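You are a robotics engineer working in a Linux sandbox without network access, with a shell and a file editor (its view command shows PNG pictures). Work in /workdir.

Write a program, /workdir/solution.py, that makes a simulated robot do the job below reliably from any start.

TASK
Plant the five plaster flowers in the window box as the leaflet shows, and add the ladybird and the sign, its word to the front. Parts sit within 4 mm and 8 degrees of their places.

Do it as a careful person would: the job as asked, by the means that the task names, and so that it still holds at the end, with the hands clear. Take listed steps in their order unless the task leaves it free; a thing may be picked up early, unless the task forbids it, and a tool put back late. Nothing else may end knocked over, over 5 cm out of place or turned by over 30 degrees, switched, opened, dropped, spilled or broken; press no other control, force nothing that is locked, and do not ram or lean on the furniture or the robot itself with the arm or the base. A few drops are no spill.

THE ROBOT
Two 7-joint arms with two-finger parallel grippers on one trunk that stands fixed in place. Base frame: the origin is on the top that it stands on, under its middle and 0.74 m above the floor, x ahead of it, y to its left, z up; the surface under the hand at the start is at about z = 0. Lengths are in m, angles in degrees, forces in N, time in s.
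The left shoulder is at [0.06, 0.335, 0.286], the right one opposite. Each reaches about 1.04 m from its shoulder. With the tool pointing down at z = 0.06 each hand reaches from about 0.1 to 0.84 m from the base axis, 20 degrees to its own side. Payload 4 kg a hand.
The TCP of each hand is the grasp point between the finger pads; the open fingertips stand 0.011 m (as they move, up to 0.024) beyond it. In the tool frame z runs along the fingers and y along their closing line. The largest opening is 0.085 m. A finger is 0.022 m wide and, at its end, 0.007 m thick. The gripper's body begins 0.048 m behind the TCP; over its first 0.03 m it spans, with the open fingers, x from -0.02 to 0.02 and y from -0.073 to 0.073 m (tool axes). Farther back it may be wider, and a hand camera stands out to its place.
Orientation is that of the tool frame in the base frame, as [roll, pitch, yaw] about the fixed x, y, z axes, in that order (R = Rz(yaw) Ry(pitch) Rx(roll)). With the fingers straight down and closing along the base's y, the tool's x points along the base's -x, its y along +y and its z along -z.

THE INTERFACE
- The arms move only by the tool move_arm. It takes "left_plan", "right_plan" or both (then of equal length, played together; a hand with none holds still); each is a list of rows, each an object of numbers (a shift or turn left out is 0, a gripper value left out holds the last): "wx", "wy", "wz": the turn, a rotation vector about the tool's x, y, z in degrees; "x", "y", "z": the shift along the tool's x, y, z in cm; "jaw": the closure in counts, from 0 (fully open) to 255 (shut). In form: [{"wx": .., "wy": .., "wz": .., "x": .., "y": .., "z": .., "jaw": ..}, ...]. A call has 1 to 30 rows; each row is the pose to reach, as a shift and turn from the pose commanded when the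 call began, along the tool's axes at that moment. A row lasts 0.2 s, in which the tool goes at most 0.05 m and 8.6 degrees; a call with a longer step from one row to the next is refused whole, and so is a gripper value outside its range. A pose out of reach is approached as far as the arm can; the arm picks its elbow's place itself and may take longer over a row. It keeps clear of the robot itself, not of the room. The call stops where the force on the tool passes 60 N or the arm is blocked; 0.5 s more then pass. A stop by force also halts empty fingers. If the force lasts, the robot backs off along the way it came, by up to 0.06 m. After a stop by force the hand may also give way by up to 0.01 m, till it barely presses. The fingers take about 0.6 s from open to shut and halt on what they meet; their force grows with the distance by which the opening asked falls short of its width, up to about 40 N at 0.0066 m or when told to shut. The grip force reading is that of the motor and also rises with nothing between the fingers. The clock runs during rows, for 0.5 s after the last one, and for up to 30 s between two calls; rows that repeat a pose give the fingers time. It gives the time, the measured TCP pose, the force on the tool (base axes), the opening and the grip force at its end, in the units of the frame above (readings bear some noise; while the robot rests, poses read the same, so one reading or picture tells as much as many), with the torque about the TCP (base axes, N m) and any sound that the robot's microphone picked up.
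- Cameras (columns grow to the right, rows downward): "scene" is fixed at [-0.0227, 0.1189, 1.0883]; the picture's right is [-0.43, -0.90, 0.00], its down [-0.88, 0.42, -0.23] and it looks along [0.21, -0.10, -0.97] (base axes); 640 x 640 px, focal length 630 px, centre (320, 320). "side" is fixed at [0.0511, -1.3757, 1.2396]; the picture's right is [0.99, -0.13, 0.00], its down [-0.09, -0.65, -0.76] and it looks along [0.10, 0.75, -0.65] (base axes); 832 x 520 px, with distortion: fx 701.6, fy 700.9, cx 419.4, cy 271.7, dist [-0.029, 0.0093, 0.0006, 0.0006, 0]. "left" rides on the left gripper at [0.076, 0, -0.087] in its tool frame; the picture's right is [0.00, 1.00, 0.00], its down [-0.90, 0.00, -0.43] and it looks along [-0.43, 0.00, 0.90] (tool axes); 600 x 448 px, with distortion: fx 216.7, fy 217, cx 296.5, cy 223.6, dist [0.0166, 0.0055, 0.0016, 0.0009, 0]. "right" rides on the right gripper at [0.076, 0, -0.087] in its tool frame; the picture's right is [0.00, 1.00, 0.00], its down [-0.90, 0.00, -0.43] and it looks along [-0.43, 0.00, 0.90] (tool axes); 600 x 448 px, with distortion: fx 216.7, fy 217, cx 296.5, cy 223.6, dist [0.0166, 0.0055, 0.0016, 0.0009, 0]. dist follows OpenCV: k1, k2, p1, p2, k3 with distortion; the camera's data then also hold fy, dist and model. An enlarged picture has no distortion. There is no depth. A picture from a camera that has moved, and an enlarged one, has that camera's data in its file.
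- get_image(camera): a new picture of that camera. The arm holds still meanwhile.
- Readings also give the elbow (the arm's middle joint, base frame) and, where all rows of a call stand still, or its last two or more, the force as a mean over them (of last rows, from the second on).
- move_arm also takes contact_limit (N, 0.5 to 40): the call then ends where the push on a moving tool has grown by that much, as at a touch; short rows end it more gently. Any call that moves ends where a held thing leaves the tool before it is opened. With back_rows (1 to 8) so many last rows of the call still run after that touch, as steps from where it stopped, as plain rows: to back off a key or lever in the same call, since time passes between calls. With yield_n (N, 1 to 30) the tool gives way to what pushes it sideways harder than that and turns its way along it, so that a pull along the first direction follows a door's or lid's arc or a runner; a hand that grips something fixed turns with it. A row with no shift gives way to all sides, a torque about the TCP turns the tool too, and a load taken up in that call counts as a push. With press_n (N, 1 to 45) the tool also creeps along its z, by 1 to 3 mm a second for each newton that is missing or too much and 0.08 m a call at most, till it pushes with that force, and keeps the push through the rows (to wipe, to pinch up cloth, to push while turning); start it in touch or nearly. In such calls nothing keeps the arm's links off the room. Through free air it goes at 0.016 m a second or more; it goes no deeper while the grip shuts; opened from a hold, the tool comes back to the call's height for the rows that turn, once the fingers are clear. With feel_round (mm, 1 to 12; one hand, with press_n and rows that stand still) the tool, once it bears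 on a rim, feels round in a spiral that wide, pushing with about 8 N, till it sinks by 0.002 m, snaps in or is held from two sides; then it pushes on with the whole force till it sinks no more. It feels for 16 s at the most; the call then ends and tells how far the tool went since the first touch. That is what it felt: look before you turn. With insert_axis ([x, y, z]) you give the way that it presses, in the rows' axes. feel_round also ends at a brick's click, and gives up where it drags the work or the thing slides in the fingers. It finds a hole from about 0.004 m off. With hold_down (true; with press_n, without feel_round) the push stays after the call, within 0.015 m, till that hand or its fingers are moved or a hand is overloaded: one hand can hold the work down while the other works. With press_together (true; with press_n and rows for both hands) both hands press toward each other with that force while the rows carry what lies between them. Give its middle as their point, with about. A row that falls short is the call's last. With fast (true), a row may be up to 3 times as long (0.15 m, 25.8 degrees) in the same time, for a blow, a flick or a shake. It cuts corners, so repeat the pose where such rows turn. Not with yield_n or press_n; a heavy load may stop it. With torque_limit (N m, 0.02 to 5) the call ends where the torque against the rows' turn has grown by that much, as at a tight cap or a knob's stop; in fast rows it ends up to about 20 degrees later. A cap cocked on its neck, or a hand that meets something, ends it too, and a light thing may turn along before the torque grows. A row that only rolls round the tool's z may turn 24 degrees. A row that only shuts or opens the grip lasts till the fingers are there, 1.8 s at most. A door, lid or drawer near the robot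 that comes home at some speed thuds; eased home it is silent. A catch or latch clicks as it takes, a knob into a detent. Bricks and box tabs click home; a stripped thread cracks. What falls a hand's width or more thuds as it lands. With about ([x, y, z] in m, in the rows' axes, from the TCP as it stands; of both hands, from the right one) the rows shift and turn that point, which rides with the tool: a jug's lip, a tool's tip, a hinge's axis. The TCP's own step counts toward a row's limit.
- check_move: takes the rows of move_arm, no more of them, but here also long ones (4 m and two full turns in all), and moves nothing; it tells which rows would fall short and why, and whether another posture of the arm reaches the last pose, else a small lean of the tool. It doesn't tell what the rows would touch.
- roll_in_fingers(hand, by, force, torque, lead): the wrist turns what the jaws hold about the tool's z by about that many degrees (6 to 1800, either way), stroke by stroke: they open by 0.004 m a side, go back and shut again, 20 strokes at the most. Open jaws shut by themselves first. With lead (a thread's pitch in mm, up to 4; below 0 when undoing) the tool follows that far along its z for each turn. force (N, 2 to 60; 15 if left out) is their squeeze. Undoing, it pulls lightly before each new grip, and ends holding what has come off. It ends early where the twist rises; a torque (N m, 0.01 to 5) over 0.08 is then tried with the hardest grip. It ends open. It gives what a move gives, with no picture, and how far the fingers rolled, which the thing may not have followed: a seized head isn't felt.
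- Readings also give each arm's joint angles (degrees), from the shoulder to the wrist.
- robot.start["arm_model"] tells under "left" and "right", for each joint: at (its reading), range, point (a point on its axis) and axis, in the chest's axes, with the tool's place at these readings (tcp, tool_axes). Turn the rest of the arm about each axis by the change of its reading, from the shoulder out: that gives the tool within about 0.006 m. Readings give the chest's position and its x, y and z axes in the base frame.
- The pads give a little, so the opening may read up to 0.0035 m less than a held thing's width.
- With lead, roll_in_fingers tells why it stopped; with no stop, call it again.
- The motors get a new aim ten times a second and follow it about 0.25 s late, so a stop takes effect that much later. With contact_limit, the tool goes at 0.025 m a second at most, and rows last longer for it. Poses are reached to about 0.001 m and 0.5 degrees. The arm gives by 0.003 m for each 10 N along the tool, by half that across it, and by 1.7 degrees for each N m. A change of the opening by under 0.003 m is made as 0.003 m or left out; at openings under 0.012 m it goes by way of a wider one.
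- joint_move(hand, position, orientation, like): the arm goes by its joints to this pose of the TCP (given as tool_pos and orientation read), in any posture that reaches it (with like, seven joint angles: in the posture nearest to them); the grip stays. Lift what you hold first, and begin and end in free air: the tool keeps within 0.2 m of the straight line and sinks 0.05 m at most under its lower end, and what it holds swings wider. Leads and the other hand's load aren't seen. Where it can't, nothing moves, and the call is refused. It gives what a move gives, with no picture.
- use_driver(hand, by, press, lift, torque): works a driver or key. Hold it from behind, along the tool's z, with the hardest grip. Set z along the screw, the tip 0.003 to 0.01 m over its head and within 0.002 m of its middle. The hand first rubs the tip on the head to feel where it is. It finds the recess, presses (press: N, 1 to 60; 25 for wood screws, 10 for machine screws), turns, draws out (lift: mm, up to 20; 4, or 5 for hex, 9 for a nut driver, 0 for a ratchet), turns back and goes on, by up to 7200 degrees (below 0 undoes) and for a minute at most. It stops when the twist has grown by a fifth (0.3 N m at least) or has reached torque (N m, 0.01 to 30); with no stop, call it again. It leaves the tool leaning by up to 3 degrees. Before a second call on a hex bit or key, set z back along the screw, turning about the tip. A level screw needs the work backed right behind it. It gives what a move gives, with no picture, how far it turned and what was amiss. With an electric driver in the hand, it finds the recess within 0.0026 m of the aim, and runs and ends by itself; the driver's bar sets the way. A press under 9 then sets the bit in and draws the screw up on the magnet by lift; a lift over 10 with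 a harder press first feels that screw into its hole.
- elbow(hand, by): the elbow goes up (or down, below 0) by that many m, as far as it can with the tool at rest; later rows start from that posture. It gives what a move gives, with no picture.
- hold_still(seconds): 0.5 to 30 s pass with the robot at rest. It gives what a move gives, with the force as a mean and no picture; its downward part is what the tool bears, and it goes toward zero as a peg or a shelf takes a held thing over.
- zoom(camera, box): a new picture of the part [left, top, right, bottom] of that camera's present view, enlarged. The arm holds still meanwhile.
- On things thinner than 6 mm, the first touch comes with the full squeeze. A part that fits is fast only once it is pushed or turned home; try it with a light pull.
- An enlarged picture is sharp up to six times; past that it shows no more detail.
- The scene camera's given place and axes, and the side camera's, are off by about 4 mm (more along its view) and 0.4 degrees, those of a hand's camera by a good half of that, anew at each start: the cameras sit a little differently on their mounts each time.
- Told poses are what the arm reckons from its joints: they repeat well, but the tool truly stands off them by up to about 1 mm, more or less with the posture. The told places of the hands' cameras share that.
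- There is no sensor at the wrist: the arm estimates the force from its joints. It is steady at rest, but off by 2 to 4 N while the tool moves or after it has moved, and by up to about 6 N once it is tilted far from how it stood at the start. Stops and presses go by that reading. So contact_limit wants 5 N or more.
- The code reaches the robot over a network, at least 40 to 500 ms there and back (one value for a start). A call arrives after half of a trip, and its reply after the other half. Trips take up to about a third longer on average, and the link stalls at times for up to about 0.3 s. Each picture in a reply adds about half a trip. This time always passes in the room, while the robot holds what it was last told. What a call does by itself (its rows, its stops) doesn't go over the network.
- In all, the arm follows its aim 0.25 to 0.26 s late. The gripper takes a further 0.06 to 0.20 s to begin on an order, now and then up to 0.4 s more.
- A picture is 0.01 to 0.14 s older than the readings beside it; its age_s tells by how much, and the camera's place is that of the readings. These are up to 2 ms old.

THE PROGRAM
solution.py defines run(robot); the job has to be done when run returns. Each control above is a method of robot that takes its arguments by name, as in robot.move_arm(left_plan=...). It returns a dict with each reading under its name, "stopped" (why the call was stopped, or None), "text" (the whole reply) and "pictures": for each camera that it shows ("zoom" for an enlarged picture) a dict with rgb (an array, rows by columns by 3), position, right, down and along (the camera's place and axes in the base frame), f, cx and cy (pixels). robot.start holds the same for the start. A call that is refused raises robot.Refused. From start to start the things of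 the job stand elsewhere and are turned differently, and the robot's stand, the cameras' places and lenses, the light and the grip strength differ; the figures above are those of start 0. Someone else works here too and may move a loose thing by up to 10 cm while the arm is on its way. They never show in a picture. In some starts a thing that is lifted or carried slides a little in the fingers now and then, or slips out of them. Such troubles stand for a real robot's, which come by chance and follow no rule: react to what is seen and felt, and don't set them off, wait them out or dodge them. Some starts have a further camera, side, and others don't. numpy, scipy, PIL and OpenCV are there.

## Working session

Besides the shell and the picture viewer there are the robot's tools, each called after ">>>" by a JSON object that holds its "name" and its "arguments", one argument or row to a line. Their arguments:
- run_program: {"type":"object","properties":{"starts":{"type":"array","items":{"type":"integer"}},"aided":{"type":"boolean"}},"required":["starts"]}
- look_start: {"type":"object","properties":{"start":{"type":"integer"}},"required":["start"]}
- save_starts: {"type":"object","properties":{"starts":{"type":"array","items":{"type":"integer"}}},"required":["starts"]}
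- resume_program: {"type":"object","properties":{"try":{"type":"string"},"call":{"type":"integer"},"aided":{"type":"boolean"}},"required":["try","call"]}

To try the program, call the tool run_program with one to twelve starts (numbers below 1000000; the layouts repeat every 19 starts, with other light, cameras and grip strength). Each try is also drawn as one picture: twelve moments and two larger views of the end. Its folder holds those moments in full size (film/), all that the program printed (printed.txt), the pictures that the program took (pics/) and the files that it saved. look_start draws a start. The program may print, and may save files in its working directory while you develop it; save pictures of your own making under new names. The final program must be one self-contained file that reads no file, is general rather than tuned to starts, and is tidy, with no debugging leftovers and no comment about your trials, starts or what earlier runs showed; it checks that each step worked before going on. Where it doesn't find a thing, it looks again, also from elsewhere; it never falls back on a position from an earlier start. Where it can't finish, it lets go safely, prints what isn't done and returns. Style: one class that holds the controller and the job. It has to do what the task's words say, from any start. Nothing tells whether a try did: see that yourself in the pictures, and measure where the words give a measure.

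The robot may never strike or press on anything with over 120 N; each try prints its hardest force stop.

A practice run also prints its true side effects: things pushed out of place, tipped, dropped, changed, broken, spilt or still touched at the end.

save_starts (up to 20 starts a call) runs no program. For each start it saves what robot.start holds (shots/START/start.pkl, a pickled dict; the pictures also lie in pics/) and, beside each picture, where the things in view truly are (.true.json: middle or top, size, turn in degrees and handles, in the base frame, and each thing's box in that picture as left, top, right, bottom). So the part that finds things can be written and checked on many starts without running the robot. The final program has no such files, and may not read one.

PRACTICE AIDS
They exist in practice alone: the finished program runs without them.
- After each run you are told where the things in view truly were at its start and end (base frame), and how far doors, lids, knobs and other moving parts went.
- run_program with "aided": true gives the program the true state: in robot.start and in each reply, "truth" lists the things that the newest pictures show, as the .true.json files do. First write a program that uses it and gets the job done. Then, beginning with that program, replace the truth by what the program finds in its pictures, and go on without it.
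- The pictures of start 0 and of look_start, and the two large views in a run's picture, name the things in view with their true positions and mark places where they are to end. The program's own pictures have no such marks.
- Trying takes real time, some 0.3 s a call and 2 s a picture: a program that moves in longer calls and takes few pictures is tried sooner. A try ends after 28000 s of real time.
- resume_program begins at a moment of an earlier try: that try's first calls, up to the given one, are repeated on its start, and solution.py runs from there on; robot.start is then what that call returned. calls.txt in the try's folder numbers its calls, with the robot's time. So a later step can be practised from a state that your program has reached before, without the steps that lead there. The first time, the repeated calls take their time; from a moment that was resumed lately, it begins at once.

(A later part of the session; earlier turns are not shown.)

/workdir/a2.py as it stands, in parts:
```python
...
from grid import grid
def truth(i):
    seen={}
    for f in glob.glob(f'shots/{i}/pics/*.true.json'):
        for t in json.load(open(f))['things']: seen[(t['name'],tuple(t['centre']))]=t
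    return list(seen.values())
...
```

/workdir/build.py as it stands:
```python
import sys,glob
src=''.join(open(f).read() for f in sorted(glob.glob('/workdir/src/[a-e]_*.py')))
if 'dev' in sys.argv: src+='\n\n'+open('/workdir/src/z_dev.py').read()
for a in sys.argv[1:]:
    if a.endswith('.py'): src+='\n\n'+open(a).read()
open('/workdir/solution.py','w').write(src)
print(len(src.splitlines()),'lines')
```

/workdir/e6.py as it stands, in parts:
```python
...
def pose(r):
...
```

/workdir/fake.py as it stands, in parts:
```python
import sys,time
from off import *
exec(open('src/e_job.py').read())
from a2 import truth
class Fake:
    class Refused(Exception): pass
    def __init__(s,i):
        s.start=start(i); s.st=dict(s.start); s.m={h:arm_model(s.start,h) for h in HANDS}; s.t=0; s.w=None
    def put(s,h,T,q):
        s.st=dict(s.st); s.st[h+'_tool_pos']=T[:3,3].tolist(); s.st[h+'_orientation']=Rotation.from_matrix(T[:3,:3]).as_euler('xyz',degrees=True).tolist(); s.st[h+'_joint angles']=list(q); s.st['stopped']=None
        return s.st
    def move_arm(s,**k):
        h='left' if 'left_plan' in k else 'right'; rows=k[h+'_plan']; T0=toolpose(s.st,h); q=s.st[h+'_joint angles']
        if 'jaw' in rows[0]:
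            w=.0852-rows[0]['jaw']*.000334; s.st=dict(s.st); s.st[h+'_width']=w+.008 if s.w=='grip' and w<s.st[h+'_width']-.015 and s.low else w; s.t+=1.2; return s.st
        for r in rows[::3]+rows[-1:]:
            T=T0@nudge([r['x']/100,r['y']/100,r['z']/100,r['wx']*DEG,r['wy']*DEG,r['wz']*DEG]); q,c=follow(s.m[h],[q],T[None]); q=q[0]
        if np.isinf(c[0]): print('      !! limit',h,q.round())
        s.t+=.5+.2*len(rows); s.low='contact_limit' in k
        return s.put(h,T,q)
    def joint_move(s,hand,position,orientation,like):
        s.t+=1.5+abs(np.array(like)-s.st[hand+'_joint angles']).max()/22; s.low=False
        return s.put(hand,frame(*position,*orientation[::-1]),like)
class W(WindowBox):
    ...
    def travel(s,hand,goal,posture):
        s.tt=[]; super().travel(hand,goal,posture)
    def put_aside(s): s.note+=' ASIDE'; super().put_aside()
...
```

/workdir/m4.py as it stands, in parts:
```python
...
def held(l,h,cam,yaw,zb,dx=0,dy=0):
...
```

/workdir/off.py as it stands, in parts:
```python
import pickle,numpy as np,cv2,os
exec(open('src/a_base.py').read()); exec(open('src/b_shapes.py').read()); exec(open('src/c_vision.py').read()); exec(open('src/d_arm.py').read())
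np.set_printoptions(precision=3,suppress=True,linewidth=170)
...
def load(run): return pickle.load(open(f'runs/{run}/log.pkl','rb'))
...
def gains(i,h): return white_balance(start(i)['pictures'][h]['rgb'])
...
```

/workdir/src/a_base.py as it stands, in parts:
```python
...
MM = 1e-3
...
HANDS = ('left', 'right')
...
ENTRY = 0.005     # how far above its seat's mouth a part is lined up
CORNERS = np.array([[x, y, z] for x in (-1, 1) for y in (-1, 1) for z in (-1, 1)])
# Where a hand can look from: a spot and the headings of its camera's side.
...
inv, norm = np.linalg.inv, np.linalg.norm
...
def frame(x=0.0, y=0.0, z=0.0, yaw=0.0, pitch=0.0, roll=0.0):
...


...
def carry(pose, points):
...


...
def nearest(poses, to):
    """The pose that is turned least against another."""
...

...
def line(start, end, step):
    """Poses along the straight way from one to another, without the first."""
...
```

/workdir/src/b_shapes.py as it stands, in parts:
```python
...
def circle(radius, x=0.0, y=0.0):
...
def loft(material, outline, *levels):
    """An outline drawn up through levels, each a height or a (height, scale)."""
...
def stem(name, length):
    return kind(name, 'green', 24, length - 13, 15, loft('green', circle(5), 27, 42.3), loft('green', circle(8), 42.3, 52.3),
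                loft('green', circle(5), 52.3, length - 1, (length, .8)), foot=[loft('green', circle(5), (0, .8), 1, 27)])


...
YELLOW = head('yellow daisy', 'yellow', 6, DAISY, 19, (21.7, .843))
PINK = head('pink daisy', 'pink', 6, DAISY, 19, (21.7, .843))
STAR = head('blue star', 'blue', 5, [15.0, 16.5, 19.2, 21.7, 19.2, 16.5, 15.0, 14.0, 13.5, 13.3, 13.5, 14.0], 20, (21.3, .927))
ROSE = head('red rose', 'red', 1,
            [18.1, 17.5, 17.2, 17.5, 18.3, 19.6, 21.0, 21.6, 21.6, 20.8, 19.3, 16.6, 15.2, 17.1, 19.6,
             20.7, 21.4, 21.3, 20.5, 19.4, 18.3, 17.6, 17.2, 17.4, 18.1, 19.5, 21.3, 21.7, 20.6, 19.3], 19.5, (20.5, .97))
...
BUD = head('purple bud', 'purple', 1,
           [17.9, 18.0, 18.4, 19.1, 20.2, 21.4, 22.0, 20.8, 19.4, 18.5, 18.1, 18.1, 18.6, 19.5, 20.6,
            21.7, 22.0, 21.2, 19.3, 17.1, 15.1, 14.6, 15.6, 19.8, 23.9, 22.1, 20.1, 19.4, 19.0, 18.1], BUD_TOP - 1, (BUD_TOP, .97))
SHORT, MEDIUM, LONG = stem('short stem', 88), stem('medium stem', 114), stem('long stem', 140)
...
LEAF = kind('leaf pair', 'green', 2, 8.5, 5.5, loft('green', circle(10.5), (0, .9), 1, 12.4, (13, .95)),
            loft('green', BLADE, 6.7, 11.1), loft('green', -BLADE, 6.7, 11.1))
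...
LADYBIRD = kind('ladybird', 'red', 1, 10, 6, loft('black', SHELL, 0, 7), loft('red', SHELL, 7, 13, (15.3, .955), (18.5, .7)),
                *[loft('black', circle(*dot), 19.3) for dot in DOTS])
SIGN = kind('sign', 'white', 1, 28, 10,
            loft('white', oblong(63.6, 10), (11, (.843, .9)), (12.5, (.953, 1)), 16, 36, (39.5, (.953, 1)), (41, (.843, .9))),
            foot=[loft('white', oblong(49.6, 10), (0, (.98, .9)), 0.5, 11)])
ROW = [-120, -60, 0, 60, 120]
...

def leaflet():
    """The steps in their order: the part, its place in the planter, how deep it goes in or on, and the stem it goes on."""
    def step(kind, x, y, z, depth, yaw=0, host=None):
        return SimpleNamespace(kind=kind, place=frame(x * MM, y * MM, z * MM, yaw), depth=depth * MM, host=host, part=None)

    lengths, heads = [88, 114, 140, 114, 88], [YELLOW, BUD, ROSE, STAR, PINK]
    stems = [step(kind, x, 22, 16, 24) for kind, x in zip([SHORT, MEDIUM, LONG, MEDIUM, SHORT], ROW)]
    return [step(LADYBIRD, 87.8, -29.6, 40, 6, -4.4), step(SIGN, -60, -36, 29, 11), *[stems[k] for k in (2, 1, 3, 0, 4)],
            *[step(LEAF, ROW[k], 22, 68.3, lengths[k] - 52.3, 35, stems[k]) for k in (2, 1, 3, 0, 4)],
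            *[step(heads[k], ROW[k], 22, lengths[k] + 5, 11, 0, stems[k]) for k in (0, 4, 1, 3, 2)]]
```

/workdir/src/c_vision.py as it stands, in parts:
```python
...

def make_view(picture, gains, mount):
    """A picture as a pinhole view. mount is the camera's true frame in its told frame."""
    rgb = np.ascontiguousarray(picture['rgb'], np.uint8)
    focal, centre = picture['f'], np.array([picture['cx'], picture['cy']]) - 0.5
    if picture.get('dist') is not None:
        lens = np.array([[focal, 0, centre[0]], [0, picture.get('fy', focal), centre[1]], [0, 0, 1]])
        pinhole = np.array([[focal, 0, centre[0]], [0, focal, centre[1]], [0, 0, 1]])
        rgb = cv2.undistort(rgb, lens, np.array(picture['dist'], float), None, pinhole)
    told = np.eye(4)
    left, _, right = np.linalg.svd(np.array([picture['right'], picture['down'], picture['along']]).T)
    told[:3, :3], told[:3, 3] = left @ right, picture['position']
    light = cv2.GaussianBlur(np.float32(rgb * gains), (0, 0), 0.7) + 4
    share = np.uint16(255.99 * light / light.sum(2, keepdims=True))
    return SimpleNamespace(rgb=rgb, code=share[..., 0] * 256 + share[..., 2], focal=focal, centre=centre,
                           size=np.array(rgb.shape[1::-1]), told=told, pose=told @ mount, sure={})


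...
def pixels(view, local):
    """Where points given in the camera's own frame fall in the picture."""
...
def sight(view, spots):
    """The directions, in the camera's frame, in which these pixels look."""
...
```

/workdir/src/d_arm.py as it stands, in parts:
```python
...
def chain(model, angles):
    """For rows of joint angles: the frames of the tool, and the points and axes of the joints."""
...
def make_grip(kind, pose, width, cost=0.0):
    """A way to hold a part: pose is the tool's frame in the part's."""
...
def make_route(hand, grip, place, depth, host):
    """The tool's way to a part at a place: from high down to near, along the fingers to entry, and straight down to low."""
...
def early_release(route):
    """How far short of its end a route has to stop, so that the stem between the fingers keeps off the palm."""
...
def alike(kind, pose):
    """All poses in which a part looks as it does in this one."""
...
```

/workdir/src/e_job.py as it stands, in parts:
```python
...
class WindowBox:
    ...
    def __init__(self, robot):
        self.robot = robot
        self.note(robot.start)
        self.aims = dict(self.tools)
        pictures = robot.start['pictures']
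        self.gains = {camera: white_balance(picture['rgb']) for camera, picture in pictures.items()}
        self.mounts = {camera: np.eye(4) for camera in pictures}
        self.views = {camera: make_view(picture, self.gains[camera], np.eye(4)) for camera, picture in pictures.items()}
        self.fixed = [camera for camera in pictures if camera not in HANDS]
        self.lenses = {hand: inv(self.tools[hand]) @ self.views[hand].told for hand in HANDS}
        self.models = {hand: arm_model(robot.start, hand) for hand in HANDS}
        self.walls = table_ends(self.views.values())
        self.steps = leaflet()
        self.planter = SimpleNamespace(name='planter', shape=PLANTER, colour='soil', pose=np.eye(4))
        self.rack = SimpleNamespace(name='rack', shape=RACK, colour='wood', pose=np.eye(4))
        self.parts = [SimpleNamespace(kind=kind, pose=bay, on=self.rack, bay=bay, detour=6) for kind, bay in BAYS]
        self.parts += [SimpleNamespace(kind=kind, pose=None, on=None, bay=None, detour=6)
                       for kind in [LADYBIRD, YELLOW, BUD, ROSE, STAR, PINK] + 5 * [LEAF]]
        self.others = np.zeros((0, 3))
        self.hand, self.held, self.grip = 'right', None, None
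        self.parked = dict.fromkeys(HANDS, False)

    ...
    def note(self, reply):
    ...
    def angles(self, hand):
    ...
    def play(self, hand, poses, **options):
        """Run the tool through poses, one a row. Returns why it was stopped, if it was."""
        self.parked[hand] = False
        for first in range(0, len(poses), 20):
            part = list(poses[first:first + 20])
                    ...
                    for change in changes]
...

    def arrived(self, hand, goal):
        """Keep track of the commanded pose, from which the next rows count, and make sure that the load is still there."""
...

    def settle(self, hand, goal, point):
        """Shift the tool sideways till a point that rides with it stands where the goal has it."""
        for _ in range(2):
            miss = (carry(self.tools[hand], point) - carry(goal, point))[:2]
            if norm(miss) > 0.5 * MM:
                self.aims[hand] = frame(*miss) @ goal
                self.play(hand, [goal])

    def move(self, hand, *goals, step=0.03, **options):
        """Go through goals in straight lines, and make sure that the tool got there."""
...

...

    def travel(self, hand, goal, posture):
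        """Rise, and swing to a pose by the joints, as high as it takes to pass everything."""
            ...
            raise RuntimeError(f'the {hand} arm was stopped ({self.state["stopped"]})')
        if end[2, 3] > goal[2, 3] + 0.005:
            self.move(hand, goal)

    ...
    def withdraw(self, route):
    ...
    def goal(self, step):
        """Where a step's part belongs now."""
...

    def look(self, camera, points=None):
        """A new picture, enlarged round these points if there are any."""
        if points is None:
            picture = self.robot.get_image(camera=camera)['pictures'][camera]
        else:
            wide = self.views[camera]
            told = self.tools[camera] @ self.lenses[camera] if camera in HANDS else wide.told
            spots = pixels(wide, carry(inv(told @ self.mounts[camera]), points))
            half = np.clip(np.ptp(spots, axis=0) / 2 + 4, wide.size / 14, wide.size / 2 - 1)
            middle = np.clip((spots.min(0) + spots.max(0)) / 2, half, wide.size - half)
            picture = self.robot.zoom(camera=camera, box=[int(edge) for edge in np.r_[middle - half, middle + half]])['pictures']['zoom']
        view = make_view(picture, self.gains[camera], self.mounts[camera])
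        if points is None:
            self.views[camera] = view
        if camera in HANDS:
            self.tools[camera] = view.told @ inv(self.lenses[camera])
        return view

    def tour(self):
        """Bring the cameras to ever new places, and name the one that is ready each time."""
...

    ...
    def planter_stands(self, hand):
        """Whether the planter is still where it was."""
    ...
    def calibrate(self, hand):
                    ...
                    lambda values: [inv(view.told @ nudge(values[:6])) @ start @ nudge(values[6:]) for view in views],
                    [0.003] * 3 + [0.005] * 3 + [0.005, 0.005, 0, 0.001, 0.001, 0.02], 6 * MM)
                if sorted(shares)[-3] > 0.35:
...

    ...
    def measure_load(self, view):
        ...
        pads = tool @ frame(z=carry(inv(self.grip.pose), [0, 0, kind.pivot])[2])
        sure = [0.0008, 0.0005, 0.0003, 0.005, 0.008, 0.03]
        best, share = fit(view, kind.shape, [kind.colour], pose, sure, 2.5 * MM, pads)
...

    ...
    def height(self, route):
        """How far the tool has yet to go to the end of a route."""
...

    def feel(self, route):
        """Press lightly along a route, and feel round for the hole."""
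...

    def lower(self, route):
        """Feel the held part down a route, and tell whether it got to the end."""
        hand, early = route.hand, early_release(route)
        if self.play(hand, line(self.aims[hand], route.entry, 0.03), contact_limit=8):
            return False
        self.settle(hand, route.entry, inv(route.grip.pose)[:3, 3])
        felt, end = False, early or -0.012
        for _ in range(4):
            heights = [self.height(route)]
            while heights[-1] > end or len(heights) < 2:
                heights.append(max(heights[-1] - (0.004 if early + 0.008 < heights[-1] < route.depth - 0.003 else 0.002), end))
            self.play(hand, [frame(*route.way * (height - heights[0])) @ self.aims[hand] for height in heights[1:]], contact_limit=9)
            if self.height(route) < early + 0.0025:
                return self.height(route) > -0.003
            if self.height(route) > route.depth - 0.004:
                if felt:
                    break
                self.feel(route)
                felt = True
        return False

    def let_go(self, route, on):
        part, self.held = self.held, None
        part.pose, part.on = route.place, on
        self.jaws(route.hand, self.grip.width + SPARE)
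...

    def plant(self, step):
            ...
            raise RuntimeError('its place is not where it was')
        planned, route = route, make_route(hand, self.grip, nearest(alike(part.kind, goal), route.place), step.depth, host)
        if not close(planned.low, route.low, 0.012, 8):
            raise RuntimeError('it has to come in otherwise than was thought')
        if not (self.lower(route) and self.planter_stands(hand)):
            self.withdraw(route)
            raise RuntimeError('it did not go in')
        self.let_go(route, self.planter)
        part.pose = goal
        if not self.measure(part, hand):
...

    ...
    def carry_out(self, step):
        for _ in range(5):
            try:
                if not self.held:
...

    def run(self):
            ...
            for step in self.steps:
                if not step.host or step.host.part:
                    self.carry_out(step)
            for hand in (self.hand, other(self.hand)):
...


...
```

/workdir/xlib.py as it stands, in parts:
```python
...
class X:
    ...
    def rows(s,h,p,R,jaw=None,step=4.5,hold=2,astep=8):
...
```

```bash
cd /workdir && python - <<'E'
import re
p='src/c_vision.py'; s=open(p).read()
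s=s.replace('''def make_view(picture, gains, mount):
    """A picture as a pinhole view. mount is the camera's true frame in its told frame."""
''','''def told_frame(picture):
    told = frame(*picture['position'])
    told[:3, :3] = Rotation.from_matrix(np.array([picture['right'], picture['down'], picture['along']]).T).as_matrix()
    return told


def make_view(picture, gains, told, mount):
    """A picture as a pinhole view. mount is the camera's true frame in its told frame."""
''')
s=s.replace('''    told = np.eye(4)
    left, _, right = np.linalg.svd(np.array([picture['right'], picture['down'], picture['along']]).T)
    told[:3, :3], told[:3, 3] = left @ right, picture['position']
''','')
open(p,'w').write(s)

p='src/b_shapes.py'; s=open(p).read()
s=s.replace("loft('green', circle(5), 52.3, length - 1, (length, .8))","loft('green', circle(5), 52.3, length - 2, (length, .66))")
open(p,'w').write(s)

p='src/e_job.py'; s=open(p).read()
s=s.replace("self.views = {camera: make_view(picture, self.gains[camera], np.eye(4)) for camera, picture in pictures.items()}",
"self.views = {camera: make_view(picture, self.gains[camera], told_frame(picture), np.eye(4))\n                      for camera, picture in pictures.items()}")
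a=s.index("    def settle("); b=s.index("    def move(")
s=s[:a]+'''    def settle(self, hand, goal, point):
        """Shift the tool sideways, so that a point that rides with it stands where the goal has it."""
        miss = (carry(self.tools[hand], point) - carry(goal, point))[:2]
        if norm(miss) > 0.6 * MM:
            self.aims[hand] = frame(*0.8 * miss) @ goal
            self.play(hand, [goal])

'''+s[b:]
a=s.index("        self.parked[hand] = False\n        self.note(self.robot.joint_move("); b=s.index("        if end[2, 3] > goal[2, 3] + 0.005:")
s=s[:a]+"        self.swing(hand, end, posture)\n"+s[b:]
s=s.replace('''    def travel(self, hand, goal, posture):''','''    def swing(self, hand, goal, posture, splits=2):
        """Go to a pose by the joints; in two halves, where the way bends too far out to be taken in one."""
        self.parked[hand] = False
        middle = (self.angles(hand) + posture) / 2
        between = chain(self.models[hand], middle[None])[0][0]
        if not splits or norm(between[:2, 3] - (self.tools[hand] + goal)[:2, 3] / 2) < 0.17:
            try:
                self.note(self.robot.joint_move(
                    hand=hand, position=goal[:3, 3].tolist(), like=posture.tolist(),
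                    orientation=Rotation.from_matrix(goal[:3, :3]).as_euler('xyz', degrees=True).tolist()))
                self.arrived(hand, goal)
                if self.state['stopped']:
                    raise RuntimeError(f'the {hand} arm was stopped ({self.state["stopped"]})')
                return
            except self.robot.Refused:
                if not splits:
                    raise
        self.swing(hand, between, middle, splits - 1)
        self.swing(hand, goal, posture, splits - 1)

    def travel(self, hand, goal, posture):''')
a=s.index("    def look("); b=s.index("    def tour(")
s=s[:a]+'''    def look(self, camera, points=None):
        """A new picture, enlarged round these points if there are any."""
        wide = self.views[camera]
        told = self.tools[camera] @ self.lenses[camera] if camera in HANDS else wide.told
        if points is None:
            picture = self.robot.get_image(camera=camera)['pictures'][camera]
        else:
            spots = pixels(wide, carry(inv(told @ self.mounts[camera]), points))
            half = np.clip(np.ptp(spots, axis=0) / 2 + 4, wide.size / 14, wide.size / 2 - 1)
            middle = np.clip((spots.min(0) + spots.max(0)) / 2, half, wide.size - half)
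            picture = self.robot.zoom(camera=camera, box=[int(edge) for edge in np.r_[middle - half, middle + half]])['pictures']['zoom']
        view = make_view(picture, self.gains[camera], told, self.mounts[camera])
        if points is None:
            self.views[camera] = view
        return view

'''+s[b:]
s=s.replace("[0.003] * 3 + [0.005] * 3 +","[0.004] * 3 + [0.005] * 3 +")
s=s.replace("sure = [0.0008, 0.0005, 0.0003, 0.005, 0.008, 0.03]","sure = [0.001, 0.001, 0.0003, 0.005, 0.008, 0.03]")
a=s.index("    def feel("); b=s.index("    def let_go(")
s=s[:a]+'''    def lower(self, route):
        """Feel the held part down a route, and tell whether it got to the end."""
        hand, early, doubt = route.hand, early_release(route), min(0.007, 0.42 * route.depth)
        if self.play(hand, line(self.aims[hand], route.entry, 0.03), contact_limit=8):
            return False
        self.settle(hand, route.entry, inv(route.grip.pose)[:3, 3])
        for _ in range(3):
            heights, end = [self.height(route)], early or -0.012
            while heights[-1] > end or len(heights) < 2:
                heights.append(max(heights[-1] - (0.004 if early + 0.008 < heights[-1] < route.depth - 0.004 else 0.0015), end))
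            self.play(hand, [frame(*route.way * (height - heights[0])) @ self.aims[hand] for height in heights[1:]], contact_limit=7)
            if not early + 0.0015 < self.height(route) < route.depth - doubt:
                break
        return -0.007 < self.height(route) - early < doubt

    def learn_length(self, route):
        """The held part has touched the mouth of its seat: set it that much nearer or farther in the camera's line of sight."""
        farther = self.height(route) - (route.depth - 0.001)
        if 0.002 < abs(farther) < 0.012:
            way = inv(self.grip.pose)[:3, 3] - (self.lenses[self.hand] @ self.mounts[self.hand])[:3, 3]
            way *= farther / (way @ self.grip.pose[2, :3] * -1)
            self.grip = make_grip(self.held.kind, self.grip.pose @ frame(*-way), self.grip.width)

'''+s[b:]
s=s.replace('''        planned, route = route, make_route(hand, self.grip, nearest(alike(part.kind, goal), route.place), step.depth, host)
''','''        aside = route.low[:3, :2] @ HINTS[step.misses % len(HINTS)] * MM
        planned, route = route, make_route(hand, self.grip, frame(*aside[:2]) @ nearest(alike(part.kind, goal), route.place), step.depth, host)
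''')
s=s.replace('''        if not (self.lower(route) and self.planter_stands(hand)):
            self.withdraw(route)
''','''        if not (self.lower(route) and self.planter_stands(hand)):
            step.misses += 1
            self.learn_length(route)
            self.withdraw(route)
''')
s=s.replace("for _ in range(5):\n            try:","for _ in range(8):\n            try:")
s=s.replace("                if not step.host or step.host.part:\n","                if all(before.part for before in step.needs):\n")
open(p,'w').write(s)

p='src/b_shapes.py'; s=open(p).read()
a=s.index("def leaflet(")
s=s[:a]+'''def leaflet():
    """The steps in their order: the part, its place in the planter, how deep it goes in or on, and what has to be there first."""
    def step(kind, x, y, z, depth, yaw=0, *needs):
        return SimpleNamespace(kind=kind, place=frame(x * MM, y * MM, z * MM, yaw), depth=depth * MM,
                               needs=needs, host=needs[0] if needs else None, part=None, misses=0)

    lengths = [88, 114, 140, 114, 88]
    stems = [step(kind, x, 22, 16, 24) for kind, x in zip([SHORT, MEDIUM, LONG, MEDIUM, SHORT], ROW)]
    leaves = [step(LEAF, ROW[k], 22, 68.3, lengths[k] - 52.3, 35, stems[k]) for k in range(5)]
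    heads = [step(kind, ROW[k], 22, lengths[k] + 5, 11, 0, stems[k], leaves[k]) for k, kind in enumerate([YELLOW, BUD, ROSE, STAR, PINK])]
    return [step(LADYBIRD, 87.8, -29.6, 40, 6, -4.4), step(SIGN, -60, -36, 29, 11),
            *[each[k] for each in (stems, leaves) for k in (2, 1, 3, 0, 4)], *[heads[k] for k in (0, 4, 1, 3, 2)]]


'''
open(p,'w').write(s)
p='src/a_base.py'; s=open(p).read()
s=s.replace("CORNERS =","HINTS = [(0, 0), (0, 0), (1.2, 0), (-1.2, 0), (0, 1), (0, -1)]    # where to aim after so many misses, in mm along the tool's x and y\nCORNERS =")
open(p,'w').write(s)
p='off.py'; s=open(p).read()
s+='''
_mv=make_view
def make_view(picture,g,a,b=None): return _mv(picture,g,told_frame(picture),a) if b is None else _mv(picture,g,a,b)
'''
open(p,'w').write(s)
p='fake.py'; s=open(p).read()
s=s.replace("from a2 import truth\n","""def truth(i):
    d=json.load(open(glob.glob(f'shots/{i}/pics/*scene.true.json')[0])); return d['things'] if isinstance(d,dict) else d
""").replace("import sys,time","import sys,time,glob")
open(p,'w').write(s)
E
cat a2.py | head -20; ls shots/3 shots/3/pics; grep -n "lengths\b" src/b_shapes.py | head; tail -c 300 src/b_shapes.py; head -c 200 src/c_vision.py
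```

```text
from vis import *
import json,glob
from grid import grid
def truth(i):
    seen={}
    for f in glob.glob(f'shots/{i}/pics/*.true.json'):
        for t in json.load(open(f))['things']: seen[(t['name'],tuple(t['centre']))]=t
    return list(seen.values())
if __name__=='__main__':
    ims=[]
    for i in range(19):
        s=pickle.load(open(f'shots/{i}/start.pkl','rb'))
        v=V(s['pictures']['scene'])
        im=v.ortho([0.3,0.1],-90,(1.3,1.0),0.0025,0).copy()
        for y in np.arange(-0.5,0.8,0.1):
            u=int(260-(y-0.1)/0.0025); cv2.line(im,(u,0),(u,8),(255,0,0)); cv2.putText(im,f'{y:.1f}',(u-12,20),0,0.35,(255,0,0))
        for x in np.arange(-0.1,0.8,0.1):
            u=int(200-(x-0.3)/0.0025); cv2.line(im,(0,u),(8,u),(255,0,0)); cv2.putText(im,f'{x:.1f}',(10,u+4),0,0.35,(255,0,0))
        cv2.putText(im,str(i),(470,390),0,0.8,(255,255,0),2)
        ims.append(im[...,::-1])
shots/3:
pics
start.pkl

shots/3/pics:
000_left.json
000_left.png
000_left.true.json
000_right.json
000_right.png
000_right.true.json
000_scene.json
000_scene.png
000_scene.true.json
000_side.json
000_side.png
000_side.true.json
109:    lengths = [88, 114, 140, 114, 88]
111:    leaves = [step(LEAF, ROW[k], 22, 68.3, lengths[k] - 52.3, 35, stems[k]) for k in range(5)]
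112:    heads = [step(kind, ROW[k], 22, lengths[k] + 5, 11, 0, stems[k], leaves[k]) for k, kind in enumerate([YELLOW, BUD, ROSE, STAR, PINK])]
ths[k] + 5, 11, 0, stems[k], leaves[k]) for k, kind in enumerate([YELLOW, BUD, ROSE, STAR, PINK])]
    return [step(LADYBIRD, 87.8, -29.6, 40, 6, -4.4), step(SIGN, -60, -36, 29, 11),
            *[each[k] for each in (stems, leaves) for k in (2, 1, 3, 0, 4)], *[heads[k] for k in (0, 4, 1, 3, 2)]]


# ---------------------------------------------------------------- pictures

# Each material is a stretch in the plane (share of red, share of blue), from light to shade.
COLOURS = {
    'table': (.30
```

```bash
cd /workdir && python - <<'E'
p='fake.py'; s=open(p).read()
a=s.index("def truth(i):"); b=s.index("class Fake")
s=s[:a]+'''def truth(i):
    seen={}
    for f in glob.glob(f'shots/{i}/pics/*.true.json'):
        for t in json.load(open(f))['things']: seen[(t['name'],tuple(t['centre']))]=t
    return list(seen.values())
'''+s[b:]
s=s.replace("s.st[h+'_width']=w+.008 if s.w=='grip' and w<s.st[h+'_width']-.015 and s.low else w;","s.st[h+'_width']=s.st[h+'_width']-.014 if rows[0]['jaw']==255 else w;")
s=s.replace("        s.tt=[]; super().travel(hand,goal,posture)","        s.tt=[]; super().travel(hand,goal,posture)")
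s=s.replace("s.note","s.nt").replace("w.note","w.nt")
s=s.replace("for r in rows[::3]+rows[-1:]:","for r in rows[::3]+rows[-1:]:")
open(p,'w').write(s)
E
sed -i 's/^def make_view(picture,g,a,b=None).*/def make_view(picture,g,a,b=None): return _mv(picture,g,told_frame(picture),a) if b is None else _mv(picture,g,a,b)/' off.py
time python fake.py 14 2>&1 | tail -30
```

```text
== layout 14 others 10220 lady [ 0.248 -0.115]
  ladybird       [r c1.6 t0.0 l15 w31] [r c0.7 t0.6 l15 w31]
  sign           [l c2.5 t0.5 l15 w64] [l c0.7 t0.3 l15 w64]
  long stem      [l c0.1 t0.0 l0 w10] [l c0.1 t0.0 l0 w10]
  medium stem    [l c0.1 t0.0 l0 w10] [l c0.1 t0.0 l0 w10]
  medium stem    [l c0.1 t0.0 l0 w10] [l c0.1 t0.0 l0 w10]
  short stem     [l c0.6 t0.0 l0 w10] [l c0.5 t0.0 l0 w10]
  short stem     [l c0.2 t0.0 l0 w10] [l c0.1 t0.0 l0 w10]
  leaf pair      [l c0.8 t0.0 l0 w21] [l c0.6 t0.5 l0 w21 e18]
  leaf pair      [l c1.9 t1.5 l0 w21] [l c0.2 t0.1 l0 w21]
  leaf pair      [l c1.6 t0.1 l15 w21] [l c0.8 t0.8 l15 w21]
  leaf pair      [r c5.7 t1.2 l15 w21] [r c3.4 t1.6 l15 w21]
  leaf pair      [l c3.4 t0.0 l30 w21] [l c0.2 t0.0 l30 w21]
  yellow daisy   [r c0.6 t0.0 l0 w38] [r c0.1 t0.0 l0 w38]
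  pink daisy     [r c1.1 t0.1 l15 w38] [r c0.1 t0.1 l15 w38]
  purple bud     [r c1.5 t1.3 l0 w42] [r c0.0 t0.0 l0 w41]
  blue star      [r c0.6 t0.0 l15 w38] [r c0.1 t0.0 l15 w38]
  red rose       [l c0.8 t0.0 l0 w39] [l c0.2 t0.0 l0 w39]
  cpu 18 sim 540 []
real	0m20.921s
user	0m20.644s
sys	0m0.213s
```

```bash
cd /workdir && python build.py dev
```

```text
1377 lines
```

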